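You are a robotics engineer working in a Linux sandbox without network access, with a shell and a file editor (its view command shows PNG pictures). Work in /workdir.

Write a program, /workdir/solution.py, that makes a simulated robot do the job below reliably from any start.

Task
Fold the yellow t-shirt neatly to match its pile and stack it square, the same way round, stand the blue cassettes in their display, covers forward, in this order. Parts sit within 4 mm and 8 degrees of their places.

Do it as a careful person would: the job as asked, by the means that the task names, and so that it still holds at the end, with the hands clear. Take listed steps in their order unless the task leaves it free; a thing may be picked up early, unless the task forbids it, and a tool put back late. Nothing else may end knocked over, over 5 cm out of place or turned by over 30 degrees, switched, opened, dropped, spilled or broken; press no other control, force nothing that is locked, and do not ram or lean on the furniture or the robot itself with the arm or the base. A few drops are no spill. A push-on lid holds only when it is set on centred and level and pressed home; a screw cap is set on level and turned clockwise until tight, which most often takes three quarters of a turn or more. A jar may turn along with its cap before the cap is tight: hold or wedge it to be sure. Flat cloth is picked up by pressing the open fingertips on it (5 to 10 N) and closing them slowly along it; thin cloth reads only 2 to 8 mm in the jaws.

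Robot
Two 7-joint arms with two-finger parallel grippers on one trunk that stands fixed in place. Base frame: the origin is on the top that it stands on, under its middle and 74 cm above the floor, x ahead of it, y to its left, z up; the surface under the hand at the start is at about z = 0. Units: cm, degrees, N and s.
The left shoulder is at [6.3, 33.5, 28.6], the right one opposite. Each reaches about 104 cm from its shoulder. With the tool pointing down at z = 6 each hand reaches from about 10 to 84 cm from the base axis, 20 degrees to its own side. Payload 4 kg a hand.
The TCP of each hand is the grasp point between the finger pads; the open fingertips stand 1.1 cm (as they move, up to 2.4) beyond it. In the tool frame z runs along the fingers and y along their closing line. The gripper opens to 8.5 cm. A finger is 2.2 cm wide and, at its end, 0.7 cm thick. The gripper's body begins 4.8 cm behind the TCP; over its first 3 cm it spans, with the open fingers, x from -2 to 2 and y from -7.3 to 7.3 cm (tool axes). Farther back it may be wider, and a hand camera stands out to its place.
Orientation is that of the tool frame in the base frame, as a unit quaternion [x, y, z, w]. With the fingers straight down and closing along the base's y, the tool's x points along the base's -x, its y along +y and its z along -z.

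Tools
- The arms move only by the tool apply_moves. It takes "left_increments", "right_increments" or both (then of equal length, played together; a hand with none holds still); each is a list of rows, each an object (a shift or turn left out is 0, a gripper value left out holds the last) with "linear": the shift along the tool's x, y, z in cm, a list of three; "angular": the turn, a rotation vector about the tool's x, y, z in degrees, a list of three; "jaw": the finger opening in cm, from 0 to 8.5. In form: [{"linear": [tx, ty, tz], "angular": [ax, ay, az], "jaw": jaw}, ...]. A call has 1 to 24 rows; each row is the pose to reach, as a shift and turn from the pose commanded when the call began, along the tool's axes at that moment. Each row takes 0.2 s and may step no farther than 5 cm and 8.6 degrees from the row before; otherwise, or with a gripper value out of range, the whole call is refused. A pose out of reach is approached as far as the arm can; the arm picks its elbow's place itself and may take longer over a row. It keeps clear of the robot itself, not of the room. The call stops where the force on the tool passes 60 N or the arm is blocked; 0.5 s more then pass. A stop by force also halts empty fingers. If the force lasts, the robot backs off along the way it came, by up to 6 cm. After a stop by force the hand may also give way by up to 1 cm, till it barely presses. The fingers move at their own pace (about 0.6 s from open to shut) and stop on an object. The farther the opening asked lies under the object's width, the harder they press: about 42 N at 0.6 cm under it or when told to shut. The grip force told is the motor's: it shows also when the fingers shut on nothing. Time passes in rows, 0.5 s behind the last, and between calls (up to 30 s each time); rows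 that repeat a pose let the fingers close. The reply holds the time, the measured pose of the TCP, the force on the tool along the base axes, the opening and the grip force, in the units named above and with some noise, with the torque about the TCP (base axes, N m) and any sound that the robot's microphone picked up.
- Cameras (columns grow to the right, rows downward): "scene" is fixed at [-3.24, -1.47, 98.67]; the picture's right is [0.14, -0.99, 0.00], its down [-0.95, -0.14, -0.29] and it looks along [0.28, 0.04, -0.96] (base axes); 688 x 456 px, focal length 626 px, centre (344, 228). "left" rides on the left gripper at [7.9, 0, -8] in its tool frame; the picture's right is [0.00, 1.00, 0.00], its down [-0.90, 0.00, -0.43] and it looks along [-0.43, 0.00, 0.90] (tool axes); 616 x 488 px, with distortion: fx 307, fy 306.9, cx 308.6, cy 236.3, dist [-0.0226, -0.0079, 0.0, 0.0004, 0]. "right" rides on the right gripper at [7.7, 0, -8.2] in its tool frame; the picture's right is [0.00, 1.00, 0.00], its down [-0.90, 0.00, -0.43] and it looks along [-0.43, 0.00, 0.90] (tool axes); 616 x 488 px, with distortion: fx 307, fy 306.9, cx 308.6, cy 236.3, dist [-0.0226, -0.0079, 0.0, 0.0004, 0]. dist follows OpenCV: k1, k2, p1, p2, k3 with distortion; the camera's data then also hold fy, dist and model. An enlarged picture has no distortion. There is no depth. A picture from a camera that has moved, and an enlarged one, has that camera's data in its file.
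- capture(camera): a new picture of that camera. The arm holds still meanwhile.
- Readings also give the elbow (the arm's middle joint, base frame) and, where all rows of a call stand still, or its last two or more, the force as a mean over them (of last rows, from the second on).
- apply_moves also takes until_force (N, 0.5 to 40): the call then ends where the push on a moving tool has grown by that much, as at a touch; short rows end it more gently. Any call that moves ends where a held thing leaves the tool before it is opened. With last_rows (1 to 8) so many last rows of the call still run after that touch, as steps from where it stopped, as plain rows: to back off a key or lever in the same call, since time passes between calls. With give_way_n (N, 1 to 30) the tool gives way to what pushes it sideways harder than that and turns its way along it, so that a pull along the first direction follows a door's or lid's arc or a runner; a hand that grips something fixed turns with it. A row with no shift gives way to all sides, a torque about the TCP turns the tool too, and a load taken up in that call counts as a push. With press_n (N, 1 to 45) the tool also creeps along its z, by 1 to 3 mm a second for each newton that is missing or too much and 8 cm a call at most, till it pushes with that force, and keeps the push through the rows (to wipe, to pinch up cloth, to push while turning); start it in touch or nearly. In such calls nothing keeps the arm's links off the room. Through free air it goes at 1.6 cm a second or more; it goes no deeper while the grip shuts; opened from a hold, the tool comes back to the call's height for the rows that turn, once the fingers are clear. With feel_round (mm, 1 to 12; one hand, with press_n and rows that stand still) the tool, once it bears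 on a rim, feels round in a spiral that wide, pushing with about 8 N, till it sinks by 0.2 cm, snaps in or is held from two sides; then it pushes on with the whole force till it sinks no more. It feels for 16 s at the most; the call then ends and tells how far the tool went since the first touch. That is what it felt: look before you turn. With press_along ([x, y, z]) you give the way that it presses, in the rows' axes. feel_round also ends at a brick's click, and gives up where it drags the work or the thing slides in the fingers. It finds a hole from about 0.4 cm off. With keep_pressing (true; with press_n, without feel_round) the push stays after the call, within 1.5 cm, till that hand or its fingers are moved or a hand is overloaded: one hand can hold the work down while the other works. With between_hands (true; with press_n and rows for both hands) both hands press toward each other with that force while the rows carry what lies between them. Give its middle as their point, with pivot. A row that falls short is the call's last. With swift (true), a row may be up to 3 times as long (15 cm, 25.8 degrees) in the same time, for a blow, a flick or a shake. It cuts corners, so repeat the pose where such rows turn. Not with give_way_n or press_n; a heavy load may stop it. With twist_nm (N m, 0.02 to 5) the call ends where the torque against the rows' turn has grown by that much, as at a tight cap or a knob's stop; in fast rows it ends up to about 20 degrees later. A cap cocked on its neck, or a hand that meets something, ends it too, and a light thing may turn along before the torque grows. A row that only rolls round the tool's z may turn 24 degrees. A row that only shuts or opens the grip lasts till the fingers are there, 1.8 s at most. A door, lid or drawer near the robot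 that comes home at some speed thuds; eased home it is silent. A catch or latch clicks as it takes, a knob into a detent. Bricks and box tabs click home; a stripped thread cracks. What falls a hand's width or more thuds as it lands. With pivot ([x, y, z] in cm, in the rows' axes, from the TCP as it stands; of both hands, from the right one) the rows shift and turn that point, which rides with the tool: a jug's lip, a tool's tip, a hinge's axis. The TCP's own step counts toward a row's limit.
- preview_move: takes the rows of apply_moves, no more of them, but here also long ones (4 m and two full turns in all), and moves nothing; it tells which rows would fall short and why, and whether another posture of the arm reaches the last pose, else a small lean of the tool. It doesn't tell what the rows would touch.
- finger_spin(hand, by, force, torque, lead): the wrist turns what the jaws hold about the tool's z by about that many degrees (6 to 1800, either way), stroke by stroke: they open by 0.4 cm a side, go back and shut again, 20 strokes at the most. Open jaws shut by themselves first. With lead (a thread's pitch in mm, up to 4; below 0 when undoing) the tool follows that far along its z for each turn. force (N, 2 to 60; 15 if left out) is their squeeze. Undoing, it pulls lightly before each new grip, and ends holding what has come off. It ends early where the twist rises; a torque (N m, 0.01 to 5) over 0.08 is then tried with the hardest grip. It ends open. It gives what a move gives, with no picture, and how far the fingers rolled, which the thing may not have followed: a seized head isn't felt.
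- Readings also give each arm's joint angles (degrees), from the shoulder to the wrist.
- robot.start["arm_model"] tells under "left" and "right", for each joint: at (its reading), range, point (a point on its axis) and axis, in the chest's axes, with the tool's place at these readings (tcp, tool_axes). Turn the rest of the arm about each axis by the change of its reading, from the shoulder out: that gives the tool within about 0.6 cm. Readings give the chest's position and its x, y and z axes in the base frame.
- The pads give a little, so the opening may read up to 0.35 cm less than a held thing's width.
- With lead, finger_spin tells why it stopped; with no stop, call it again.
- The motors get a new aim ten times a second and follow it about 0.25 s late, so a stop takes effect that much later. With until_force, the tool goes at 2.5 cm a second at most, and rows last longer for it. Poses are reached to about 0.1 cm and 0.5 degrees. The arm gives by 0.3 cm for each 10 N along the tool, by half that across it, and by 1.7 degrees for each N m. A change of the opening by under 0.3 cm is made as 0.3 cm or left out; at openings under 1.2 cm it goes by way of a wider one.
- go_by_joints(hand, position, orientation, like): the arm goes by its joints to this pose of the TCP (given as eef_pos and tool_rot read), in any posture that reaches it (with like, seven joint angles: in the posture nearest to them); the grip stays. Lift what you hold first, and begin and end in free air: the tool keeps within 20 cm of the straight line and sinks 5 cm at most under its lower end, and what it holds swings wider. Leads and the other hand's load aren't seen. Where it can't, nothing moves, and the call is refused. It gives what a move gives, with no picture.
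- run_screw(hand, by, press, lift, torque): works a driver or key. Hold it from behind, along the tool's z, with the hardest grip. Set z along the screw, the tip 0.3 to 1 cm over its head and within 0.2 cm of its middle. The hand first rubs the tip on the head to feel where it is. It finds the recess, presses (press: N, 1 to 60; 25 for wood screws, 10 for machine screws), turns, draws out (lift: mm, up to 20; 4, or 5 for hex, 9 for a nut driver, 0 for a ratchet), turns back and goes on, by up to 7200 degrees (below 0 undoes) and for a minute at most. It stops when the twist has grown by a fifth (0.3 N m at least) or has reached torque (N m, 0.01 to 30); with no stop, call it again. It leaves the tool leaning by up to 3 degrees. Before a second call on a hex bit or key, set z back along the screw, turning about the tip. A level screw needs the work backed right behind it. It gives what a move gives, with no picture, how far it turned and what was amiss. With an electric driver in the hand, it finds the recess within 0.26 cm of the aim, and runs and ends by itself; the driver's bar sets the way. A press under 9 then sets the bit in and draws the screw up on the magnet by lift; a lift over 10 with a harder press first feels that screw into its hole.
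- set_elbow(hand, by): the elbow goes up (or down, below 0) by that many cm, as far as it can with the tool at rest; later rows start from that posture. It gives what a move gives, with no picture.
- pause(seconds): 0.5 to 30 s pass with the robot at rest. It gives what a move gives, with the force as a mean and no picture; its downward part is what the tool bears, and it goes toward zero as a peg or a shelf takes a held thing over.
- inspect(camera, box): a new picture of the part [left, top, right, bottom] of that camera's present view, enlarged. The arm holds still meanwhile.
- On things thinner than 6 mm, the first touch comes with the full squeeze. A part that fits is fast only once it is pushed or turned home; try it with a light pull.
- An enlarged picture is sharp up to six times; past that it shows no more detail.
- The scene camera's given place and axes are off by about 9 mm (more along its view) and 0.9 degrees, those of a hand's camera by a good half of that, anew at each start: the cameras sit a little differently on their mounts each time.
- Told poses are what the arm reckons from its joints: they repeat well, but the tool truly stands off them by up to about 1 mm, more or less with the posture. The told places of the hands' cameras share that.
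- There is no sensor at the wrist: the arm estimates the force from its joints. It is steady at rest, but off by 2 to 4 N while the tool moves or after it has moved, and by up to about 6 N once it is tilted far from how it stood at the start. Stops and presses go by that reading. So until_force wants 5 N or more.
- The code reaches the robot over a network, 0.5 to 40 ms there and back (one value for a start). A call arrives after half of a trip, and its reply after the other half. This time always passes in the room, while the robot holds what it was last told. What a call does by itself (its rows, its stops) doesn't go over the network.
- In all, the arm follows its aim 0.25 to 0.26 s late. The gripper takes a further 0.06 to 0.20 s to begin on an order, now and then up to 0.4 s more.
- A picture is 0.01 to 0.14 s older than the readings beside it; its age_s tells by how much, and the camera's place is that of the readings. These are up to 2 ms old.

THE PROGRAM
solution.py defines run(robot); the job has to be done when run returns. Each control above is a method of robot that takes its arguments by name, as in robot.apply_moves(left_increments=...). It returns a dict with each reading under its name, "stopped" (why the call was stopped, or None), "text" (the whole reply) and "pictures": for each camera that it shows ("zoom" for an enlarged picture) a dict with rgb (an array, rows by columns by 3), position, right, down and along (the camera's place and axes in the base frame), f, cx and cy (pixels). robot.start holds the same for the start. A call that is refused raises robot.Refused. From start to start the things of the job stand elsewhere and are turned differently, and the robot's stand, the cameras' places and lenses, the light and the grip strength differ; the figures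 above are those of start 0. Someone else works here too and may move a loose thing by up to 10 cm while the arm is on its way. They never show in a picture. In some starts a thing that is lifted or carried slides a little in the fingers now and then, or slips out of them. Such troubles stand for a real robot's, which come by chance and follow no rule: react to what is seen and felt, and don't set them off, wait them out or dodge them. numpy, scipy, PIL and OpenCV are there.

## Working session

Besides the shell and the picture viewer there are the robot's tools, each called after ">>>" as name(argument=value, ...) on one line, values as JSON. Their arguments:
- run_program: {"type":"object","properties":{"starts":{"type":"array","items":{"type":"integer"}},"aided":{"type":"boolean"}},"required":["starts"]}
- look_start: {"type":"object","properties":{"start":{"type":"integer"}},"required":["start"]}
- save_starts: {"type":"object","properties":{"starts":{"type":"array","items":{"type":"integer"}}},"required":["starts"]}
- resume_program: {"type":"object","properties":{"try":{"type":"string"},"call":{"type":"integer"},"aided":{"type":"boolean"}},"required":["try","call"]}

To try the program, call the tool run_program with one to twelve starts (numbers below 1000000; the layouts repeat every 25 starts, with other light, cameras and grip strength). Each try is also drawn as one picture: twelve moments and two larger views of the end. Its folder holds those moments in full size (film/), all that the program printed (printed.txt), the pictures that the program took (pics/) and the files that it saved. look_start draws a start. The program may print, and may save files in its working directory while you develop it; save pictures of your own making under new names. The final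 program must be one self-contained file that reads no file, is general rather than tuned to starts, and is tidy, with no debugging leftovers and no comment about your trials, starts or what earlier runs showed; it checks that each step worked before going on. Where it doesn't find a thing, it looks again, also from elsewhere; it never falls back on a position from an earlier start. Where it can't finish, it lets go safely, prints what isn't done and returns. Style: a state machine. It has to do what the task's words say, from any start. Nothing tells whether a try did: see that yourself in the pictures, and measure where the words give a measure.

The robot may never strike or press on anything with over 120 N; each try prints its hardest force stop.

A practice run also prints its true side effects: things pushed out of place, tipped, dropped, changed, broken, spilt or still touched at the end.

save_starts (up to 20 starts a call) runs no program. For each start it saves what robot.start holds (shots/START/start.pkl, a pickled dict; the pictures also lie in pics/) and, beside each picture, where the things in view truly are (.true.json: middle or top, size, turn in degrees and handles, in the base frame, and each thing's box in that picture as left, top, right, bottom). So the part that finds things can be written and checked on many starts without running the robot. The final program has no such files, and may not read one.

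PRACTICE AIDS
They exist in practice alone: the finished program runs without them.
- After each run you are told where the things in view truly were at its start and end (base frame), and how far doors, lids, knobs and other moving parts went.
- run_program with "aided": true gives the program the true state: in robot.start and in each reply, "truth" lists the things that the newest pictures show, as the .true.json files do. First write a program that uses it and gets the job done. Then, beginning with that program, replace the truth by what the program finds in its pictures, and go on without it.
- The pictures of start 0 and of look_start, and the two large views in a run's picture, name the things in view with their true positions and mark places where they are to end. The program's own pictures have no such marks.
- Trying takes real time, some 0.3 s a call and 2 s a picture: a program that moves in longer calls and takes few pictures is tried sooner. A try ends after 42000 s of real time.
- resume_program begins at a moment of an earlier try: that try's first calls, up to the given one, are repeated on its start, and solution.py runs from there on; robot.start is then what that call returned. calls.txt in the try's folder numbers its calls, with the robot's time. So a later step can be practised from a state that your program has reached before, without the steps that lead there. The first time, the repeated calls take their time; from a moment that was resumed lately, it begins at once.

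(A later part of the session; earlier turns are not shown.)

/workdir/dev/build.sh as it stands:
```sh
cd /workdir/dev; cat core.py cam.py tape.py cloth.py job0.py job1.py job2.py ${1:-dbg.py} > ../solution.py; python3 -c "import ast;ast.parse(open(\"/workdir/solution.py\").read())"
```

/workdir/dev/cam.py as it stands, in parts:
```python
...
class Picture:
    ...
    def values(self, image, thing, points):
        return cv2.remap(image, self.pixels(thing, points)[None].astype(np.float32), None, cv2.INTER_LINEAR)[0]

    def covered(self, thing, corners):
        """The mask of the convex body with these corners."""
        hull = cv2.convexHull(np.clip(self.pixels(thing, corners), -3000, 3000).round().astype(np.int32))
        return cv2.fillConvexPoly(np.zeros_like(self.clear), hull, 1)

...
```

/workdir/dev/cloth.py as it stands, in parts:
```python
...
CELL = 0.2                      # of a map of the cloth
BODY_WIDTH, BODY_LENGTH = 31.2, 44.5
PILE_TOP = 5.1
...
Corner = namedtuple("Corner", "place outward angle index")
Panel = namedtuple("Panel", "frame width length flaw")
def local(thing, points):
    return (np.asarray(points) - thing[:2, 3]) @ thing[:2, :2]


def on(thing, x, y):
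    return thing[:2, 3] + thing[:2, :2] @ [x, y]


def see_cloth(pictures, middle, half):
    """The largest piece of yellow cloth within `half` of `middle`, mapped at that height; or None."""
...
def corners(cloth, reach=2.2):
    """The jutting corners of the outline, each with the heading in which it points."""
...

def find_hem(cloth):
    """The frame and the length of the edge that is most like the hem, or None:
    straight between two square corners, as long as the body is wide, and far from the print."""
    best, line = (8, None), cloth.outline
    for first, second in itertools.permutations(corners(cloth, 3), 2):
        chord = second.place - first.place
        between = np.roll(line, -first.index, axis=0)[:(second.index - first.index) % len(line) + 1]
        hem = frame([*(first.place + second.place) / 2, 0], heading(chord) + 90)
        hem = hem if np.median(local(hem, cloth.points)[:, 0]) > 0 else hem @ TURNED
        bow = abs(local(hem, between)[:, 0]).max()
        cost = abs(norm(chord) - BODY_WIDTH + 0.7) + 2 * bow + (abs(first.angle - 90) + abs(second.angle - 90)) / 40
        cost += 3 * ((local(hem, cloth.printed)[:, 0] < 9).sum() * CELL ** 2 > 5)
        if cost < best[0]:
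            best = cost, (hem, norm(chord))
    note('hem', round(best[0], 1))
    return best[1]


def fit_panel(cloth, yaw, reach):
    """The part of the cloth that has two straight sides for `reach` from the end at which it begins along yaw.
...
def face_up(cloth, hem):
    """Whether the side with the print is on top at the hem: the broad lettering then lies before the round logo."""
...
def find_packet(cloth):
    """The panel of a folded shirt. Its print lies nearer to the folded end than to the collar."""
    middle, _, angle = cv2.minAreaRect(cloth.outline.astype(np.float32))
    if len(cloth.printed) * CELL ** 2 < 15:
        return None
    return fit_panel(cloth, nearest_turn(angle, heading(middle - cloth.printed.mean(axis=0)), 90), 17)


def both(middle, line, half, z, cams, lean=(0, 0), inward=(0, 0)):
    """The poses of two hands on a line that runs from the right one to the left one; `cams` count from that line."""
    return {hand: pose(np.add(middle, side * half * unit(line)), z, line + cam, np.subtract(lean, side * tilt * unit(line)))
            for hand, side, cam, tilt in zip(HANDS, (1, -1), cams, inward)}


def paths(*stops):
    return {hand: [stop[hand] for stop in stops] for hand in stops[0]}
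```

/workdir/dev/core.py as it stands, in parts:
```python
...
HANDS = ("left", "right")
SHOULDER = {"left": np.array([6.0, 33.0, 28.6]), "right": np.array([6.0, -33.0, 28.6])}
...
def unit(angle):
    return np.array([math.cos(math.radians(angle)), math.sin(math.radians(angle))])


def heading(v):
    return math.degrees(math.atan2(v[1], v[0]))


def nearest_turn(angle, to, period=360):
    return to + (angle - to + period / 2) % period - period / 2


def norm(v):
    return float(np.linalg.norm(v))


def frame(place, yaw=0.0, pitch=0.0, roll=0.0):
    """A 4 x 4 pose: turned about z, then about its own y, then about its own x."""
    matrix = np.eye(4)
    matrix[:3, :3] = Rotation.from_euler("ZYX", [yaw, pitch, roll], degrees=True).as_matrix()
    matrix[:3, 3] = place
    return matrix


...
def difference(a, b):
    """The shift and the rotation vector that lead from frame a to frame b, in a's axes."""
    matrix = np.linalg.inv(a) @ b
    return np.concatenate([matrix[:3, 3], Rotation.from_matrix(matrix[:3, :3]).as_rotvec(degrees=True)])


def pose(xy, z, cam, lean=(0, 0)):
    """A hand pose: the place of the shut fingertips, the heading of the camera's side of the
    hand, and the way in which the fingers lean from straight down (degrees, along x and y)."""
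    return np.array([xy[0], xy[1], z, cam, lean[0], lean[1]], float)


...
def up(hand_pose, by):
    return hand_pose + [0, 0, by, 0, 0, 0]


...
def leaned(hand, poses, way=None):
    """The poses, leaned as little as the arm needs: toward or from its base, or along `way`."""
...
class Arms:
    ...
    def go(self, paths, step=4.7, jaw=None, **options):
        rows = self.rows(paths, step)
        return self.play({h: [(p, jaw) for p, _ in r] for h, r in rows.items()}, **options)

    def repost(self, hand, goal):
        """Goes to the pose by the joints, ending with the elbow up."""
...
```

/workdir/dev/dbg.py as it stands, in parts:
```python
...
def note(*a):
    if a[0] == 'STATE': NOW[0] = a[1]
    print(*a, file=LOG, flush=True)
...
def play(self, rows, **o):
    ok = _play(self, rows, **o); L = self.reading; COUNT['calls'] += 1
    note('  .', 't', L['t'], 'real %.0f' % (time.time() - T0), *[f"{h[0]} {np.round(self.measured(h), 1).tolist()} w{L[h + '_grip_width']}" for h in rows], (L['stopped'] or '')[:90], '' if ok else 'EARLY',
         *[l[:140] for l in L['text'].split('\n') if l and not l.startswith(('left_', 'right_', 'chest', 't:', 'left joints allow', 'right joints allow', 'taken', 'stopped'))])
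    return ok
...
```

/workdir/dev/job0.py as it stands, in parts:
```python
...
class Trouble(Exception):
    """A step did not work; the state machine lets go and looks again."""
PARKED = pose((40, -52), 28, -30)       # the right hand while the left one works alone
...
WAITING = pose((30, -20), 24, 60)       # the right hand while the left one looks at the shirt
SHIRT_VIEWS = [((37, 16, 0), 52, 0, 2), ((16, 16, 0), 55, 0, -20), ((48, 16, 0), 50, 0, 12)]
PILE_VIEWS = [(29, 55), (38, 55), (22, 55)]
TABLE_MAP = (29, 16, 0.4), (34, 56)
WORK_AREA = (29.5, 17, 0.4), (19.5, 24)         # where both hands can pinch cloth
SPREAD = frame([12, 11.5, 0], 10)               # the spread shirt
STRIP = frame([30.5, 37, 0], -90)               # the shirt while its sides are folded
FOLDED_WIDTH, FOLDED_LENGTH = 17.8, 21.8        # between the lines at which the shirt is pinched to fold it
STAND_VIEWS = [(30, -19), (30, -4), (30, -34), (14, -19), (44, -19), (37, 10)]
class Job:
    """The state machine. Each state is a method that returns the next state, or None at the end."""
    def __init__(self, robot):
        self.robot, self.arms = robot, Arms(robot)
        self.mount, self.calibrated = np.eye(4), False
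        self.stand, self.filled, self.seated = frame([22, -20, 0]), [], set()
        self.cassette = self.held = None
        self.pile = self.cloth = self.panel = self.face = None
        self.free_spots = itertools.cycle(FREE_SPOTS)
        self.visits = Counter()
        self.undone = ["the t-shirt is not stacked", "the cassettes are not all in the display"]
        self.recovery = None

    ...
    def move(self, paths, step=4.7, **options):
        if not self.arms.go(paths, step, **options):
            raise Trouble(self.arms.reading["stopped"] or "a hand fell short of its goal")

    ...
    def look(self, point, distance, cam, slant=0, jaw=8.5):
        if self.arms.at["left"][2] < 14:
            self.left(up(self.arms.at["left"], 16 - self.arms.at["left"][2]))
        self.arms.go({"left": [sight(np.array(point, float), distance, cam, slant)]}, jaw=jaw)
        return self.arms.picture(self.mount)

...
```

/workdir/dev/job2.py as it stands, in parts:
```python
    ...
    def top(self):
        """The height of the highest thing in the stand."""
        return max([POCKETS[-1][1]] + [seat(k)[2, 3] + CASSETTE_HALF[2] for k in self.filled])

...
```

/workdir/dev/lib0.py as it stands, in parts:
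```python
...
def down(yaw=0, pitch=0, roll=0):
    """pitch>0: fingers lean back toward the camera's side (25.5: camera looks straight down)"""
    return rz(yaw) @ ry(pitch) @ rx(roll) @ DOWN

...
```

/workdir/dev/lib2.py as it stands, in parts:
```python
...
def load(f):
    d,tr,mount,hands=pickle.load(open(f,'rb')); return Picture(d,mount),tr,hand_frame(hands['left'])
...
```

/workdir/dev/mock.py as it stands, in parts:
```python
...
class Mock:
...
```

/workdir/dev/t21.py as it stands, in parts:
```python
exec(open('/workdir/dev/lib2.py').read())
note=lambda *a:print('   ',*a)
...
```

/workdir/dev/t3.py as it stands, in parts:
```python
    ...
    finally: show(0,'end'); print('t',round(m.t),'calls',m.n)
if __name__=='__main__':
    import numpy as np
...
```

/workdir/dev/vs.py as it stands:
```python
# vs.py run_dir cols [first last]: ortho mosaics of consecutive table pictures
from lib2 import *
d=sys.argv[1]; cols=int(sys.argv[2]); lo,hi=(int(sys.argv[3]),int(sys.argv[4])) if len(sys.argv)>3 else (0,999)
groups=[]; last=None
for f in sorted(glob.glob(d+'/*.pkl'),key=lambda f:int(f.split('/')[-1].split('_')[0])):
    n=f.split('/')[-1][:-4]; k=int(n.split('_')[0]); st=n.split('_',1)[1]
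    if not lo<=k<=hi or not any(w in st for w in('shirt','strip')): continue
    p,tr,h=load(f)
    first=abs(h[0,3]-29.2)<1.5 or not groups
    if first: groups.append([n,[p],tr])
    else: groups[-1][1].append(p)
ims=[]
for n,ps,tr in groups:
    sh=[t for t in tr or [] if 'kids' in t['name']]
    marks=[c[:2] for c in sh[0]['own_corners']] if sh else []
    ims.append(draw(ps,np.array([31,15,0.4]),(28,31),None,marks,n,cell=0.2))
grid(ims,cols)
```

View /workdir/dev/v.png

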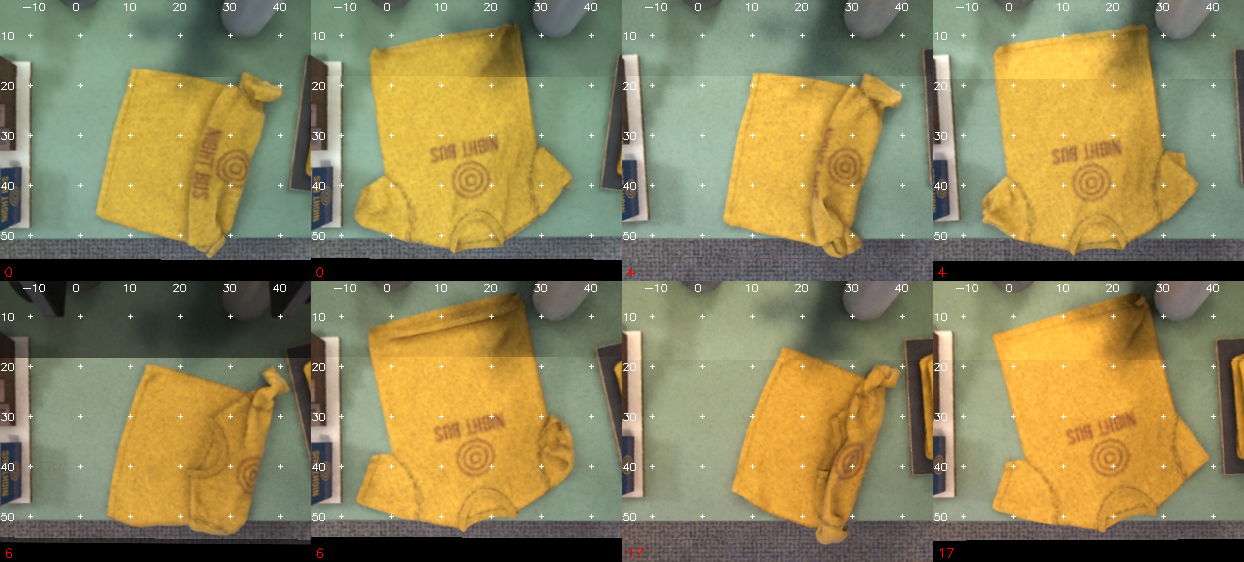

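```bash
cd /workdir/dev
python3 - <<'E'
import re
s=open('cloth.py').read()
s=s.replace('''def find_hem(cloth):
    """The frame and the length of the edge that is most like the hem, or None:
    straight between two square corners, as long as the body is wide, and far from the print."""
    best, line = (8, None), cloth.outline''','''def spread_from(corner, place):
    """How well a corner serves to pull the cloth away from that place: the farther and sharper, the better."""
    return norm(corner.place - place) - 0.03 * corner.angle


def far_corners(cloth, ends):
    """Two corners by which to stretch the cloth: those farthest apart or, where it has just been stretched
    between `ends`, the one that hung lowest and the end farther from that one."""
    found = corners(cloth)
    if len(found) < 2:
        found = [Corner(place, heading(place - cloth.points.mean(axis=0)), 180, 0) for place in cloth.outline[::10]]
    if ends is None:
        return max(itertools.combinations(found, 2), key=lambda c: spread_from(c[0], c[1].place) - 0.03 * c[1].angle)
    across = unit(heading(ends[1] - ends[0]) + 90)
    lowest = max(found, key=lambda corner: abs((corner.place - ends[0]) @ across) - 0.03 * corner.angle)
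    end = max(ends, key=lambda place: norm(place - lowest.place))
    return lowest, min(found, key=lambda corner: norm(corner.place - end) + 0.03 * corner.angle)


def find_hem(cloth):
    """The frame and the length of the edge that is most like the hem, or None:
    straight between two square corners, as long as the body is wide, and far from the print."""
    best, line = (6, None), cloth.outline''')
s=s.replace("if cost < best[0]:\n            best = cost, (hem","if cost < best[0] and norm(chord) > BODY_WIDTH - 3.5:\n            best = cost, (hem")
open('cloth.py','w').write(s)

s=open('job0.py').read()
s=s.replace("PILE_VIEWS = [(29, 55), (38, 55), (22, 55)]","PILE_VIEWS = [(29, 55), (40, 55), (18, 55), (29, 42)]\nASIDE = pose((32, 44), 36, 0)           # the left hand while the right one works alone")
s=s.replace("FOLDED_WIDTH, FOLDED_LENGTH = 17.8, 21.8 ","FOLDED_WIDTH, FOLDED_LENGTH = 17.2, 22.0 ")
s=s.replace("self.pile = self.cloth = self.panel = self.face = None","self.pile = self.panel = self.face = self.ends = None\n        self.pictures, self.spreadings, self.survey = [], 0, self.survey_pile")
open('job0.py','w').write(s)
E
cat > job1.py <<'E'
    # ---- handling cloth

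    def holds_cloth(self, hand):
        return 0.07 < self.arms.width(hand) < 2.2

    def check_hold(self, hands):
        if not all(self.holds_cloth(hand) for hand in hands):
            raise Trouble("a hand does not hold the cloth")

    def pinch(self, goals, over=1.5):
        """Presses the open fingertips on the cloth and shuts them along it. A hand that stays empty tries again."""
        goals = {hand: leaned(hand, goal, unit(goal[3]))[0] for hand, goal in goals.items()}
        self.move({hand: [up(self.arms.at[hand], max(0, 18 - self.arms.at[hand][2])), up(goal, 17), up(goal, over)]
                   for hand, goal in goals.items()}, jaw=4)
        empty = list(goals)
        for force in (7, 9.5, 6):
            self.arms.play({hand: [(self.arms.at[hand], jaw) for jaw in [None] * 7 + [2.9, 1.8, 0.8, 0, 0]] for hand in empty},
                           press_n=force)
            empty = [hand for hand in empty if not self.holds_cloth(hand)]
            if not empty:
                return
            self.arms.play({hand: [(up(goals[hand], over), 4)] * 3 for hand in empty})
        self.arms.play({hand: [(self.arms.at[hand], 4)] * 2 for hand in goals})
        raise Trouble("the fingers do not catch the cloth")

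    def carry(self, *stops, **options):
        self.move(paths(*stops), **options)
        self.check_hold(stops[0])

    def lay(self, *stops, step=3.6, onward=(0, 0)):
        """Trails the cloth along the stops and lets go at the last one.
        The open fingers go `onward` as they rise, which brushes the pinched edge flat."""
        rows = self.arms.rows(paths(*stops), step)
        ends = {hand: row[-1][0] for hand, row in rows.items()}
        brushed = {hand: end + [*onward, 1.5, 0, 0, 0] for hand, end in ends.items()}
        away = self.arms.rows({hand: [stop, up(stop, 6)] for hand, stop in brushed.items()}, [1.8, 3.5], ends)
        if not self.arms.play({hand: rows[hand] + [(end, None), (end, 2.5)] + away[hand] for hand, end in ends.items()}):
            raise Trouble(self.arms.reading["stopped"] or "a hand fell short of its goal")

    def withdraw(self):
        """Takes the right hand out of the view, while the left one rises."""
        left, right = (self.arms.at[hand] for hand in HANDS)
        self.arms.go({"left": [up(left, max(0, 22 - left[2])), pose(0.5 * (left[:2] + (34, 24)), max(left[2], 34), left[3] / 2)],
                      "right": [up(right, max(0, 20 - right[2])), WAITING]}, jaw=4)

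    def trail(self, hand):
        """Lets the shirt hang from one hand and trails it out on the table."""
        at, cam = self.arms.at[hand], -20 if hand == "left" else 60
        way = [up(at, max(0, 50 - at[2])), pose((42, 26), 52, cam), pose((38, 22), 36, cam), pose((30, 0), 4, cam)]
        self.ends, self.survey = None, self.survey_shirt
        self.lay(*({hand: stop} for stop in way))

    def see_shirt(self, area=TABLE_MAP):
        """Maps the shirt on the table, from as many views as that takes."""
        pictures, cloth = [], None
        pile = [(x, y, z) for x in (-1.5, self.pile.length + 1.5) for y in (-11, 11) for z in (0, PILE_TOP + 0.5)]
        for view in SHIRT_VIEWS:
            picture = self.look(*view)
            picture.clear &= 1 - picture.covered(self.pile.frame, pile)
            pictures.append(picture)
            cloth = see_cloth(pictures, *area)
            if cloth and cloth.whole:
                break
        if cloth is None:
            raise Trouble("the t-shirt is not to be seen")
        self.pictures = pictures
        return cloth

    def see_pile(self, height):
        """Maps the pile from straight above its middle."""
        for place in ([] if self.pile is None else [on(self.pile.frame, self.pile.length / 2, 0)]) + PILE_VIEWS:
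            for _ in range(3):
                cloth = see_cloth([self.look((*place, height), 48, 0)], (*place, height), (20, 18))
                if cloth is None:
                    break
                middle = (cloth.outline.min(axis=0) + cloth.outline.max(axis=0)) / 2
                if cloth.whole and norm(middle - place) < 4 and find_packet(cloth):
                    return cloth
                place = middle
        raise Trouble("the pile is not to be seen")

    def let_go(self):
        """After a trouble: puts down what is still held, and looks again."""
        holding = [hand for hand in HANDS if self.holds_cloth(hand) and self.arms.at[hand][2] > 4][-1:]
        for hand in HANDS:
            if hand not in holding:
                at = self.arms.at[hand]
                self.arms.play({hand: [(at, 4)] * 2})
                self.arms.go({hand: [up(at, max(0, 20 - at[2])), WAITING if hand == "right" else pose((36, 50), 40, 0)]})
        for hand in holding:
            self.trail(hand)
        return self.survey

    # ---- the t-shirt

    def survey_pile(self):
        self.pile = find_packet(self.see_pile(PILE_TOP - 1.5))
        note('pile', difference(np.eye(4), self.pile.frame)[[0, 1, 5]], np.array(self.pile[1:]))
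        return self.survey_shirt

    def survey_shirt(self):
        """Sees how far the shirt is spread, and picks the step that takes it further."""
        self.survey = self.survey_shirt
        self.withdraw()
        cloth = self.see_shirt()
        found = find_hem(cloth)
        if found is None:
            return self.open_shirt
        hem, width = found
        body = fit_panel(cloth, heading(hem[:2, 0]), 21)
        flat = abs(body.width - BODY_WIDTH) < 2 and body.flaw < 1.5 and body.length > BODY_LENGTH - 2.5
        self.face = len(cloth.printed) * CELL ** 2 > 20 if flat else face_up(cloth, hem)
        note('body', flat, self.face, difference(np.eye(4), body.frame)[[0, 1, 5]], np.array(body[1:]), width)
        if flat and self.face and (abs(difference(SPREAD, body.frame)) < [5, 7, 1, 1, 1, 20]).all():
            self.panel = body
            return self.fold_first_side
        self.panel = Panel(hem, width, 0, 0)
        return self.spread_shirt if self.spreadings < 2 and self.hem_grips() else self.open_shirt

    def open_shirt(self):
        """Takes the shirt by two far corners, stretches it and lays it down. Held by its cuffs, it bares its hem."""
        first, second = sorted(far_corners(see_cloth(self.pictures, *WORK_AREA), self.ends), key=lambda c: c.place[1])
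        self.ends, self.spreadings = None, 0
        cam = nearest_turn(first.outward, -40, 180) if first.place[1] > 0 else nearest_turn(first.outward, 90, 180)
        self.left(ASIDE)
        self.pinch({"right": pose(first.place - 1.7 * unit(first.outward), 0, cam)})
        self.carry({"right": pose(first.place, 4, cam)}, {"right": pose((38, 0), 9, -50)}, step=3.5)
        second = max(corners(self.see_shirt(WORK_AREA)), default=second,
                     key=lambda corner: spread_from(corner, self.arms.at["right"][:2]) - 0.5 * norm(corner.place - second.place))
        self.pinch({"left": pose(second.place - 1.7 * unit(second.outward), 0, -22)})
        middle, line, cams = np.array([30, 5]), 165, (-180, -180)
        self.carry({"left": up(self.arms.at["left"], 12), "right": pose((42, 0), 14, -35)}, both(middle, line, 17, 32, cams))
        self.arms.go(paths(both(middle, line, 29, 32, cams)), 0.5, until_force=5)
        self.check_hold(HANDS)
        half = norm(self.arms.at["left"][:2] - self.arms.at["right"][:2]) / 2 - 0.7
        stops = [both(middle + way * unit(73), line, min(half, span), z, cams)
                 for way, span, z in ((8, half, 25), (18, half - 1.5, 16), (26, 19, 8), (30, 16, 2.5))]
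        self.lay(*stops)
        self.ends = [stop[:2] for stop in stops[-1].values()]
        return self.survey_shirt

    def hem_grips(self):
        """The middle, line and half span of the grips on the hem that bring the print on top; None if out of reach."""
        hem, half = self.panel.frame, self.panel.width / 2 - 0.8
        line = nearest_turn(heading(hem[:2, 0]) + (90 if self.face else -90), 80)
        left, right = (grip[:2] for grip in both(on(hem, 0.8, 0), line, half, 0, (0, 0)).values())
        if -35 < line < 195 and norm(right - SHOULDER["left"][:2]) > 21 and max(left[0], right[0]) < 50.5:
            return on(hem, 0.8, 0), line, half
        return None

    def spread_shirt(self):
        """Lifts the shirt by the corners of its hem, and drags it in over the table's edge with the print on top."""
        (middle, line, half), cams, square = self.hem_grips(), (-180, 0), heading(SPREAD[:2, 1])
        self.ends, self.spreadings = None, self.spreadings + 1
        self.pinch(both(middle, line, half, 0, cams))
        self.carry(both(np.clip(on(self.panel.frame, 6, 0), (22, 10), (48, 24)), line, half, 22, cams),
                   both((39, 17), 0.65 * line + 0.35 * square, half, 38, cams),
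                   both((45, 19), 0.3 * line + 0.7 * square, half, 42, cams),
                   *(both((x, 18), 92, half, z, cams) for x, z in ((55, 40), (58, 22))))
        self.lay(*(both(on(SPREAD, way, 0), square, half - slack, z, cams, (-lean, 0))
                   for way, slack, z, lean in ((36, 0, 6, 0), (12, 0, 3, 0), (2, 0, 2, 15), (0, 0.5, 0.8, 15))),
                 onward=-3 * SPREAD[:2, 0])
        return self.survey_shirt

    def fold_first_side(self):
        """Lifts the shirt along the line of its right fold, and drags it in over the table's edge with that side under."""
        fold = self.panel.frame @ frame([1.6, V['line1'], 0])
        half, cams = min(18.5, (48 - fold[0, 3]) / fold[0, 0] / 2), (-180, 0)
        line = heading(fold[:2, 0]) + 180
        self.pinch(both(on(fold, half, 0), line, half, 0, cams))
        y = STRIP[1, 3] - 1.6 - half
        self.carry(both(on(fold, half, 7), line, half, 14, cams), both(on(fold, half + 3, 14), line - 5, half, 30, cams),
                   both((48, y), 125, half, 31, cams), both((57, y), 90, half, 29, cams), both((57, y), 90, half, 19, cams))
        end, lean = V['end1']
        self.lay(*(both((x, y), 90, half - slack, z, cams, (-lean, 0))
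                   for x, slack, z, lean in ((46, 0, 16, 0), (38, 0, 11, 0), (end + 4, 0, 4, 0.7 * lean), (end, 0.3, 0.8, lean))),
                 onward=(-3, 0))
        return self.survey_strip

    def survey_strip(self):
        """Measures the shirt after a fold along its length."""
        self.survey = self.survey_strip
        self.withdraw()
        cloth = self.see_shirt()
        self.panel = strip = fit_panel(cloth, heading(STRIP[:2, 0]), 20)
        right, left = np.percentile(local(strip.frame, cloth.outline)[:, 1], (0, 100)) * [-1, 1] - strip.width / 2
        note('strip', difference(np.eye(4), strip.frame)[[0, 1, 5]], np.array(strip[1:]), right, left,
             np.median(local(strip.frame, cloth.printed), axis=0))
        if strip.flaw > 2.5 or right > 2.5 or abs(strip.length - BODY_LENGTH) > 4 or strip.width < FOLDED_WIDTH - 3.5:
            return self.open_shirt
        return self.stack_shirt if strip.width < FOLDED_WIDTH + 3 else self.fold_second_side

    def fold_second_side(self):
        """Lifts the shirt along the line of its left fold, and lays it back with that side under."""
        half, cams = 18.2, (-180, 0)
        fold = self.panel.frame @ frame([1.6 + half, V['line2'] - self.panel.width / 2, 0])
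        line, outward = heading(fold[:2, 0]) + 180, fold[:2, 1]
        self.pinch(both(on(fold, 0, 0), line, half, 0, cams))
        end, tilt = V['end2']
        self.lay(*(both(on(fold, 0, way), line, half - slack, z, cams, lean * outward) for way, slack, z, lean in (
            (-4, 0, 7, 0), (-13, 0, 12.5, 0), (-11, 0, 11.5, 0), (-5, 0, 5, 0.7 * tilt), (end, 0.3, 1, tilt))),
            step=3, onward=3 * outward)
        return self.survey_strip

    def stack_shirt(self):
        """Lifts the strip across its middle, so that it doubles, and lays it on the pile with the collar on top."""
        self.pile = find_packet(self.see_pile(PILE_TOP - 1.5))
        cross = self.panel.frame @ frame([self.panel.length - FOLDED_LENGTH, 0, 0])
        half, cams, inward = self.panel.width / 2 - V['inset'], (-180, -180), (0, 22)
        line, pile = nearest_turn(heading(cross[:2, 0]) - 90, 180), self.pile.frame
        across, away = nearest_turn(heading(pile[:2, 0]) - 90, 90), -pile[:2, 0]
        self.pinch(both(on(cross, 0, 0), line, half, 0, cams, inward=(0, 17)), over=2)
        self.carry(both(on(cross, 0, 0), line, half, 14, cams, inward=(0, 17)),
                   both(on(cross, -6, 0), line - 5, half, 30, cams, inward=(0, 17)),
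                   both((28, 42), (line + across) / 2, half, 31, cams, (-12, 0), (0, 18)),
                   both(on(pile, 24, 0), across, half, 29, cams, -27 * away, inward))
        self.survey = self.survey_stack
        self.lay(*(both(on(pile, way, 0), across, half, PILE_TOP + z, cams, lean * away, inward) for way, z, lean in (
            (23, 21, -27), (12, 11.5, -3), (4, 4.4, 20), (1.2, 1.7, 30))), step=3, onward=V['brush'] * away)
        return self.survey_stack

    def survey_stack(self):
        """Compares the outline of the stack with that of the pile before."""
        self.withdraw()
        cloth = self.see_pile(PILE_TOP + 0.8)
        along, across = local(self.pile.frame, cloth.outline).T
        note('stack', along.min(), along.max(), across.min(), across.max(), np.median(local(self.pile.frame, cloth.printed), axis=0))
        if self.visits["survey_stack"] == 1:
            return self.unstack_shirt
        self.undone.pop(0)
        return self.finish

    def unstack_shirt(self):
        """Takes the shirt off the pile again, by its shoulder."""
        self.pinch({"left": pose(on(self.pile.frame, self.pile.length - 6, 5), PILE_TOP + 1, 0)}, over=2)
        self.trail("left")
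        return self.survey_shirt

E
cat > /tmp/mk.py <<'E'
import pickle,json
T={}
for s in range(30):
    st=pickle.load(open(f'/workdir/shots/{s}/start.pkl','rb')); T[s]=[round(v,1) for v in st['left_eef_pos']]
print(T)
E
python3 /tmp/mk.py | cut -c1-400; grep -n "def finish" -A14 job2.py
```

```text
{0: [45.9, 3.1, 36.1], 1: [54.3, 2.6, 28.6], 2: [45.7, 5.5, 37.5], 3: [45.8, 4.8, 36.8], 4: [53.9, 6.8, 32.5], 5: [54.2, 3.8, 28.9], 6: [45.9, 3.1, 37.5], 7: [45.9, 3.3, 37.5], 8: [54.2, 3.9, 28.0], 9: [37.0, 7.1, 36.5], 10: [45.5, 6.5, 37.5], 11: [45.0, 9.6, 27.3], 12: [45.0, 9.3, 29.6], 13: [45.9, 3.4, 37.5], 14: [45.5, 6.5, 37.5], 15: [45.2, 8.6, 26.5], 16: [46.0, 0.2, 37.5], 17: [45.8, 4.2, 37
150:    def finish(self):
151-        """Takes the hands clear."""
152-        self.travel(pose((34, 10), 30, -30), 20, jaw=8.5)
153-
154-
155-def run(robot):
156-    Job(robot).run()
```

```bash
cd /workdir/dev; python3 - <<'E'
s=open('job1.py').read()
s=s.replace('''        middle, line, cams = np.array([30, 5]), 165, (-180, -180)
        self.carry({"left": up(self.arms.at["left"], 12), "right": pose((42, 0), 14, -35)}, both(middle, line, 17, 32, cams))
''','''        middle, line, cams = np.array([30, 5]), 165, (-180, -180)
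        self.carry({"left": up(self.arms.at["left"], 12), "right": pose((42, 0), 14, -35)},
                   both(middle, line, np.clip(self.half_span() + 2, 14, 22), 32, cams))
''').replace('''half = norm(self.arms.at["left"][:2] - self.arms.at["right"][:2]) / 2 - 0.7''','half = self.half_span() - 0.7')
s=s.replace('''    def check_hold(''','''    def half_span(self):
        return norm(self.arms.at["left"][:2] - self.arms.at["right"][:2]) / 2

    def check_hold(''')
open('job1.py','w').write(s)
import pickle,itertools
starts=list(range(12))
combos=[dict(line1=-7.5,line2=15.5,end1=e1,end2=e2,inset=i,brush=3 if (k//2+k)%2 else 0.01) for k,(e2,e1,i) in enumerate(itertools.product(((0.3,28),(0.3,-25),(0.3,0)),((23,28),(27,10)),(1.6,2.6)))]
T={tuple(round(v,1) for v in pickle.load(open(f'/workdir/shots/{s}/start.pkl','rb'))['left_eef_pos']):c for s,c in zip(starts,combos)}
print(len(T)); [print(s,c) for s,c in zip(starts,combos)]
open('var.py','w').write(f'''
VARIANTS = {T}
V = {{}}
_init = Job.__init__
def init(self, robot):
    V.update(VARIANTS[min(VARIANTS, key=lambda k: norm(np.subtract(k, robot.start['left_eef_pos'])))]); note('V', V); _init(self, robot)
Job.__init__ = init
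TMAX = 400
_first = Job.fold_first_side
def fold_first_side(self):
    return self.finish if self.visits['unstack_shirt'] else _first(self)
Job.fold_first_side = fold_first_side
''')
E
cat > t22.py <<'E'
exec(open('/workdir/dev/lib2.py').read()+''.join(open('/workdir/dev/'+f).read() for f in('job0.py','job1.py','job2.py')))
from mock import Mock
V=dict(line1=-7.5,line2=15.5,end1=(23,28),end2=(0.3,28),inset=1.6,brush=3)
def job():
    m=Mock(0,False); J=Job(m); J.arms.repost('right',PARKED); J.arms.repost('left',pose((30,10),32,-30)); views(J); m.bad=[]; m.n=0; return m,J
def rep(name,m):
    print(name,'t%.0f'%m.t,[(n,'%.1f'%w[0],w[1],'%.1f'%e[0]) for n,w,e in m.bad]); m.bad=[]; m.n=0; m.t=0
def views(J):
    J.withdraw()
    for v in SHIRT_VIEWS[:2]: J.look(*v)
if __name__=='__main__':
    for face in (True,False):
        for c,yaw in (((31,10),73),((29,9),66)):
            m,J=job(); J.face=face; J.panel=Panel(frame([*c,0],yaw),31,0,0); print(J.hem_grips()); J.spread_shirt(); views(J); rep(f'spread {face} {c}',m)
    for e in ((23,28),(27,10)):
        m,J=job(); V['end1']=e; J.panel=Panel(frame([11,11.5,0],10),31,0,0); J.fold_first_side(); views(J); rep('fold1',m)
        for e2 in ((0.3,28),(0.3,-25),(0.3,0)):
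            m,J=job(); V['end2']=e2; J.panel=Panel(frame([e[0]+10.5,37,0],-90),24,44.5,0); J.fold_second_side(); views(J); rep(f'fold2 {e2}',m)
        for V['inset'] in (1.6,2.6):
          for c in ((26,56,77),(33,57,90),(26,53,114)):
            m,J=job(); pile=Panel(frame([*c[:2],0],c[2]+90)@frame([-11.4,0,0]),18.9,22.9,0)
            J.see_pile=lambda h:J.look((*c[:2],h),48,0); find_packet=lambda c:pile
            J.panel=Panel(frame([e[0]+7,37,0],-90),17.2,44.5,0); J.stack_shirt(); J.withdraw(); J.look((*c[:2],5),48,0); J.unstack_shirt(); views(J); rep(f"stack {V['inset']} {c}",m)
E
python3 t22.py
```

```text
12
0 {'line1': -7.5, 'line2': 15.5, 'end1': (23, 28), 'end2': (0.3, 28), 'inset': 1.6, 'brush': 0.01}
1 {'line1': -7.5, 'line2': 15.5, 'end1': (23, 28), 'end2': (0.3, 28), 'inset': 2.6, 'brush': 3}
2 {'line1': -7.5, 'line2': 15.5, 'end1': (27, 10), 'end2': (0.3, 28), 'inset': 1.6, 'brush': 3}
3 {'line1': -7.5, 'line2': 15.5, 'end1': (27, 10), 'end2': (0.3, 28), 'inset': 2.6, 'brush': 0.01}
4 {'line1': -7.5, 'line2': 15.5, 'end1': (23, 28), 'end2': (0.3, -25), 'inset': 1.6, 'brush': 0.01}
5 {'line1': -7.5, 'line2': 15.5, 'end1': (23, 28), 'end2': (0.3, -25), 'inset': 2.6, 'brush': 3}
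6 {'line1': -7.5, 'line2': 15.5, 'end1': (27, 10), 'end2': (0.3, -25), 'inset': 1.6, 'brush': 3}
7 {'line1': -7.5, 'line2': 15.5, 'end1': (27, 10), 'end2': (0.3, -25), 'inset': 2.6, 'brush': 0.01}
8 {'line1': -7.5, 'line2': 15.5, 'end1': (23, 28), 'end2': (0.3, 0), 'inset': 1.6, 'brush': 0.01}
9 {'line1': -7.5, 'line2': 15.5, 'end1': (23, 28), 'end2': (0.3, 0), 'inset': 2.6, 'brush': 3}
10 {'line1': -7.5, 'line2': 15.5, 'end1': (27, 10), 'end2': (0.3, 0), 'inset': 1.6, 'brush': 3}
11 {'line1': -7.5, 'line2': 15.5, 'end1': (27, 10), 'end2': (0.3, 0), 'inset': 2.6, 'brush': 0.01}
(array([31.23, 10.77]), 163.0, 14.7)
spread True (31, 10) t36 [(4, '1.0', 'L.vision-R.cam', '0.0')]
(array([29.33,  9.73]), 156.0, 14.7)
spread True (29, 9) t36 [(4, '1.0', 'L.vision-R.cam', '0.0')]
(array([31.23, 10.77]), -17.0, 14.7)
spread False (31, 10) t40 [(1, '0.1', 'L.cam-R.vision', '0.0'), (5, '1.0', 'L.vision-R.cam', '0.0')]
NoneTraceback (most recent call last):
  File "/workdir/dev/t22.py", line 14, in <module>
    m,J=job(); J.face=face; J.panel=Panel(frame([*c,0],yaw),31,0,0); print(J.hem_grips()); J.spread_shirt(); views(J); rep(f'spread {face} {c}',m)
                                                                                           ~~~~~~~~~~~~~~^^
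  File "<string>", line 307, in spread_shirt
TypeError: cannot unpack non-iterable NoneType object
```

```bash
cd /workdir/dev; sed -i 's/(2, 0, 2, 15), (0, 0.5, 0.8, 15))/(2, 0, 2, 22), (0, 0.5, 0.8, 26))/; s/SHOULDER\["left"\]\[:2\]) > 21/SHOULDER["left"][:2]) > 18/' job1.py; python3 t22.py
```

```text
(array([31.23, 10.77]), 163.0, 14.7)
spread True (31, 10) t36 []
(array([29.33,  9.73]), 156.0, 14.7)
spread True (29, 9) t36 []
(array([31.23, 10.77]), -17.0, 14.7)
spread False (31, 10) t40 [(1, '0.1', 'L.cam-R.vision', '0.0')]
(array([29.33,  9.73]), -24.0, 14.7)
spread False (29, 9) t40 [(1, '-1.3', 'L.cam-R.vision', '0.0'), (2, '0.9', 'L.cam-R.vision', '0.0'), (4, '0.5', 'L.upper-R.fore', '0.0')]
fold1 t36 []
fold2 (0.3, 28) t30 []
fold2 (0.3, -25) t31 []
fold2 (0.3, 0) t30 []
stack 1.6 (26, 56, 77) t57 [(4, '-3.4', 'L.upper-R.vision', '0.0'), (5, '-2.3', 'L.upper-R.vision', '0.0'), (6, '-6.6', 'R.upper-pole', '0.0'), (12, '-0.8', 'L.upper-pole', '0.0'), (13, '-1.2', 'L.upper-pole', '0.0')]
stack 1.6 (33, 57, 90) t56 []
stack 1.6 (26, 53, 114) t54 []
stack 2.6 (26, 56, 77) t57 [(2, '0.8', 'L.cam-R.wrist', '0.0'), (3, '0.8', 'L.cam-R.wrist', '0.0'), (4, '-2.2', 'L.upper-R.vision', '0.0'), (5, '-1.4', 'L.upper-R.vision', '0.0'), (6, '-7.2', 'R.upper-pole', '0.0'), (12, '-0.8', 'L.upper-pole', '0.0'), (13, '-1.2', 'L.upper-pole', '0.0')]
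stack 2.6 (33, 57, 90) t56 [(2, '0.7', 'L.cam-R.wrist', '0.0'), (3, '0.7', 'L.cam-R.wrist', '0.0'), (4, '-0.0', 'L.cam-R.wrist', '0.0')]
stack 2.6 (26, 53, 114) t54 [(2, '0.8', 'L.cam-R.wrist', '0.0'), (3, '0.8', 'L.cam-R.wrist', '0.0'), (4, '0.2', 'L.cam-R.wrist', '0.0')]
fold1 t36 []
fold2 (0.3, 28) t30 []
fold2 (0.3, -25) t31 []
fold2 (0.3, 0) t30 []
stack 1.6 (26, 56, 77) t57 [(4, '-3.1', 'L.upper-R.vision', '0.0'), (5, '-2.0', 'L.upper-R.vision', '0.0'), (6, '-6.6', 'R.upper-pole', '0.0'), (12, '-0.8', 'L.upper-pole', '0.0'), (13, '-1.2', 'L.upper-pole', '0.0')]
stack 1.6 (33, 57, 90) t56 []
stack 1.6 (26, 53, 114) t54 []
stack 2.6 (26, 56, 77) t57 [(2, '0.9', 'L.cam-R.wrist', '0.0'), (3, '0.9', 'L.cam-R.wrist', '0.0'), (4, '-2.0', 'L.upper-R.vision', '0.0'), (5, '-1.3', 'L.upper-R.vision', '0.0'), (6, '-7.2', 'R.upper-pole', '0.0'), (12, '-0.8', 'L.upper-pole', '0.0'), (13, '-1.2', 'L.upper-pole', '0.0')]
stack 2.6 (33, 57, 90) t56 [(2, '0.9', 'L.cam-R.wrist', '0.0'), (3, '0.9', 'L.cam-R.wrist', '0.0'), (4, '-0.2', 'L.cam-R.wrist', '0.0')]
stack 2.6 (26, 53, 114) t54 [(2, '0.9', 'L.cam-R.wrist', '0.0'), (3, '0.9', 'L.cam-R.wrist', '0.0'), (4, '-0.1', 'L.cam-R.wrist', '0.0')]
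```

```bash
cd /workdir; python3 - <<'E'
import json,glob
for s in range(25):
    out=set()
    for f in glob.glob(f'shots/{s}/**/*.true.json',recursive=True):
        tr=json.load(open(f)); tr=tr if isinstance(tr,list) else tr.get('things',tr)
        for t in tr:
            if 'folded' in t['name'] and t['centre'][2]>3: out.add((*t['centre'][:2],t['yaw']))
    print(s,out,end='; ')
E
grep -c . runs/016_start0/calls.txt; tail -3 runs/016_start0/calls.txt | cut -c1-300; sed -n 1,60p dev/kin.py
```

```text
0 set(); 1 set(); 2 set(); 3 set(); 4 set(); 5 set(); 6 set(); 7 set(); 8 set(); 9 set(); 10 set(); 11 set(); 12 set(); 13 set(); 14 set(); 15 set(); 16 set(); 17 set(); 18 set(); 19 set(); 20 set(); 21 set(); 22 set(); 23 set(); 24 set(); 87
85 244.8 s apply_moves
86 244.8 s capture
87 248.1 s apply_moves
import sys; sys.path.insert(0,'/workdir/dev')
from lib0 import *
S=pickle.load(open('/workdir/shots/0/start.pkl','rb'))
class Arm:
    def __init__(s,h,start=S):
        m=start['arm_model'][h]; c=np.array(start['chest position'])
        s.at=np.array(m['at']); s.rng=np.array(m['range']); s.pt=np.array(m['point'])+c; s.ax=np.array(m['axis']); s.ax/=np.linalg.norm(s.ax,axis=1)[:,None]
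        s.tcp=np.array(m['tcp'])+c; s.R0=Rot.from_quat(start[h+'_tool_rot']).as_matrix()
    def fk(s,q):
        R=np.eye(3); t=np.zeros(3); P=[];A=[]
        Rs=Rot.from_rotvec(s.ax*np.radians(q-s.at)[:,None]).as_matrix()
        for i in range(7):
            P.append(R@s.pt[i]+t); A.append(R@s.ax[i])
            t=t+R@(s.pt[i]-Rs[i]@s.pt[i]); R=R@Rs[i]
        return R@s.tcp+t,R@s.R0,np.array(P),np.array(A)
    def ik(s,p,R,q,n=60):
        q=np.array(q,float)
        for _ in range(n):
            p1,R1,P,A=s.fk(q)
            e=np.r_[np.asarray(p)-p1,20*Rot.from_matrix(R@R1.T).as_rotvec()]
            if np.linalg.norm(e)<0.02: break
            J=np.vstack([np.cross(A,p1-P).T,20*A.T])
            w=np.ones(7)
            for k in range(2):
                dq=w*(J.T@np.linalg.solve((J*w)@J.T+2*np.eye(6),e))
                hit=((q<=s.rng[:,0]+2)&(dq<0))|((q>=s.rng[:,1]-2)&(dq>0))
                if not hit.any(): break
                w[hit]=0
            dq=np.degrees(dq); dq*=min(1,15/max(1e-9,abs(dq).max()))
            q=np.clip(q+dq,s.rng[:,0]+2,s.rng[:,1]-2)
        return q,np.linalg.norm(e)
if __name__=='__main__':
    L=Arm('left');Rr=Arm('right')
    p,R,P,A=L.fk(np.array([19.9, 24.9, -8.1, 137.6, 10.6, 18.3, 122.7])); print(p,P)
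    for a,name in((L,'left'),(Rr,'right')):
        print(name,'min tilt needed at z=1 (+ outward, - inward); rows x, cols y')
        ys=range(-10,71,5); print('   ',*['%4d'%y for y in ys])
        for x in range(5,56,5):
            row=[]
            for y in ys:
                d=np.array([x,y])-a.pt[0][:2]; r=np.linalg.norm(d); best=None
                for t in sorted(range(-60,75,3),key=abs):
                    w=np.array([r-31*np.sin(np.radians(t)),1+31*np.cos(np.radians(t))-28.6]); D=np.linalg.norm(w)
                    if 25.3<D<72.5 and w[0]>0: best=t;break
                row.append('%4s'%best)
            print('%3d'%x,*row)
```

```bash
cd /workdir; ls shots/3 shots/3/pics pics | head -20; python3 - <<'E'
import json,glob
for s in range(25):
    out=set()
    for f in glob.glob(f'/workdir/shots/{s}/**/*.true.json',recursive=True)+glob.glob(f'/workdir/shots/{s}/*.true.json'):
        tr=json.load(open(f))
        if s==0: print(f,str(tr)[:300])
E
python3 - <<'E'
import pickle,glob
for s in range(25):
    for f in sorted(glob.glob(f'/workdir/runs/01[1-6]_start{s}/*.pkl')):
        try: tr=pickle.load(open(f,'rb'))[1]
        except Exception: continue
        t=[t for t in tr or [] if isinstance(t,dict) and 'folded' in t['name'] and t['centre'][2]>3]
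        if t: print(s,t[0]['centre'][:2],t[0]['yaw'],end='; '); break
E
```

```text
pics:

shots/3:
pics
start.pkl

shots/3/pics:
000_left.json
000_left.png
000_left.true.json
000_right.json
000_right.png
000_right.true.json
000_scene.json
000_scene.png
000_scene.true.json
/workdir/shots/0/pics/000_scene.true.json {'time_s': 0.0, 'things': [{'name': 'yellow kids t-shirt', 'centre': [29.3, 20.9, 3.2], 'corners': [[39.1, 16.5, 0.2], [22.2, 30.9, 0.4], [19.2, 26.0, 0.4], [34.1, 9.2, 0.8]], 'top_z': 11.1, 'own_corners': [[21.4, 20.5, 0.1], [28.6, 21.4, 0.1], [34.2, 11.1, 0.1], [23.8, 28.6, 0.1]], 'lies_open': 0.2
/workdir/shots/0/pics/000_right.true.json {'time_s': 0.0, 'things': [{'name': 'yellow kids t-shirt', 'centre': [29.3, 20.9, 3.2], 'corners': [[39.1, 16.5, 0.2], [22.2, 30.9, 0.4], [19.2, 26.0, 0.4], [34.1, 9.2, 0.8]], 'top_z': 11.1, 'own_corners': [[21.4, 20.5, 0.1], [28.6, 21.4, 0.1], [34.2, 11.1, 0.1], [23.8, 28.6, 0.1]], 'lies_open': 0.2
/workdir/shots/0/pics/000_left.true.json {'time_s': 0.0, 'things': [{'name': 'yellow kids t-shirt', 'centre': [29.3, 20.9, 3.2], 'corners': [[39.1, 16.5, 0.2], [22.2, 30.9, 0.4], [19.2, 26.0, 0.4], [34.1, 9.2, 0.8]], 'top_z': 11.1, 'own_corners': [[21.4, 20.5, 0.1], [28.6, 21.4, 0.1], [34.2, 11.1, 0.1], [23.8, 28.6, 0.1]], 'lies_open': 0.2
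0 [29.6, 54.8] 84.0; 1 [31.9, 55.9] 77.0; 2 [28.2, 56.2] 88.0; 3 [31.1, 52.8] 97.0; 4 [26.3, 56.2] 95.0; 5 [31.6, 56.0] 114.0; 6 [27.4, 55.1] 104.0; 7 [32.7, 56.2] 78.0; 14 [33.3, 58.1] 87.0; 17 [28.0, 52.8] 94.0; 19 [23.2, 58.3] 102.0; 20 [33.6, 51.4] 81.0; 
```

```bash
cd /workdir/dev; sed -i "s/ w{L\[h + '_grip_width'\]}\"/ w{L[h + '_grip_width']} e{np.round(L[h + '_elbow']).astype(int).tolist()}\"/" dbg.py; grep -c "_elbow" dbg.py; sh build.sh "dbg.py var.py"; cat > t26.py <<'E'
from lib2 import *
for s in (0,2,3,4,6,17,19):
    fs=sorted(glob.glob(f'../runs/016_start{s}/*_shirt.pkl'))
    i=[k for k,f in enumerate(fs) if 'open_shirt' in f][0]
    area=(29.5, 17, 0.4), (19.5, 24)
    pre=[load(f) for f in fs[max(i-2,0):i]]; post=[load(f) for f in fs[i:i+2] if 'open' in f]
    first,second=sorted(far_corners(see_cloth([p[0] for p in pre],*area),None),key=lambda c:c.place[1])
    cs=corners(see_cloth([p[0] for p in post],*area))
    print(s,first.place,round(first.outward),second.place,*[max(cs,key=lambda c:spread_from(c,(38,0))-k*norm(c.place-second.place)).place for k in(0,0.5)],[t['own_corners'][2:] for t in post[0][1] if 'kids' in t['name']])
E
python3 t26.py
```

```text
1
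0 [33.9  9.2] -90 [22.1 30.6] [22.1 30.6] [22.1 30.6] [[[37.9, -0.1, 9.2], [23.9, 28.6, 0.1]]]
2 [35.7  9.4] -60 [23.5 31. ] [20.3 24.6] [20.3 24.6] [[[21.6, 24.0, 0.1], [37.4, 0.5, 8.6]]]
3 [35.5  9.4] -60 [23.3 30.8] [20.9 22.4] [20.9 22.4] [[[22.4, 22.2, 0.1], [37.4, 0.3, 8.2]]]
4 [34.1  9.4] -90 [22.1 30.6] [22.1 30.6] [22.1 30.6] [[[37.8, 0.0, 9.6], [23.9, 28.6, 0.1]]]
6 [35.7  9.2] -60 [23.9 30.8] [20.3 22.6] [27.7 25.4] [[[21.7, 22.9, 0.1], [37.3, 0.6, 9.3]]]
17 [35.7  9. ] -62 [23.9 30.4] [20.7 23.2] [20.7 23.2] [[[21.8, 23.1, 0.1], [37.6, 0.3, 9.1]]]
19 [34.1  9.6] -91 [22.3 30.8] [22.3 30.8] [22.3 30.8] [[[38.1, -0.3, 9.0], [23.9, 28.6, 0.1]]]
```

```bash
cd /workdir/dev; python3 - <<'E'
s=open('job1.py').read()
s=s.replace('''        self.ends, self.spreadings = None, 0
        cam =''','''        loyalty = 0.5 * (self.ends is not None)
        self.ends, self.spreadings = None, 0
        cam =''').replace('''default=second,
                     key=lambda corner: spread_from(corner, self.arms.at["right"][:2]) - 0.5 * norm(corner.place - second.place))''','''default=second, key=lambda corner: (
            spread_from(corner, self.arms.at["right"][:2]) - loyalty * norm(corner.place - second.place)))''')
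open('job1.py','w').write(s)
E
sh build.sh "dbg.py var.py"; python3 -m pyflakes ../solution.py 2>/dev/null
```

```text
(no output)
```

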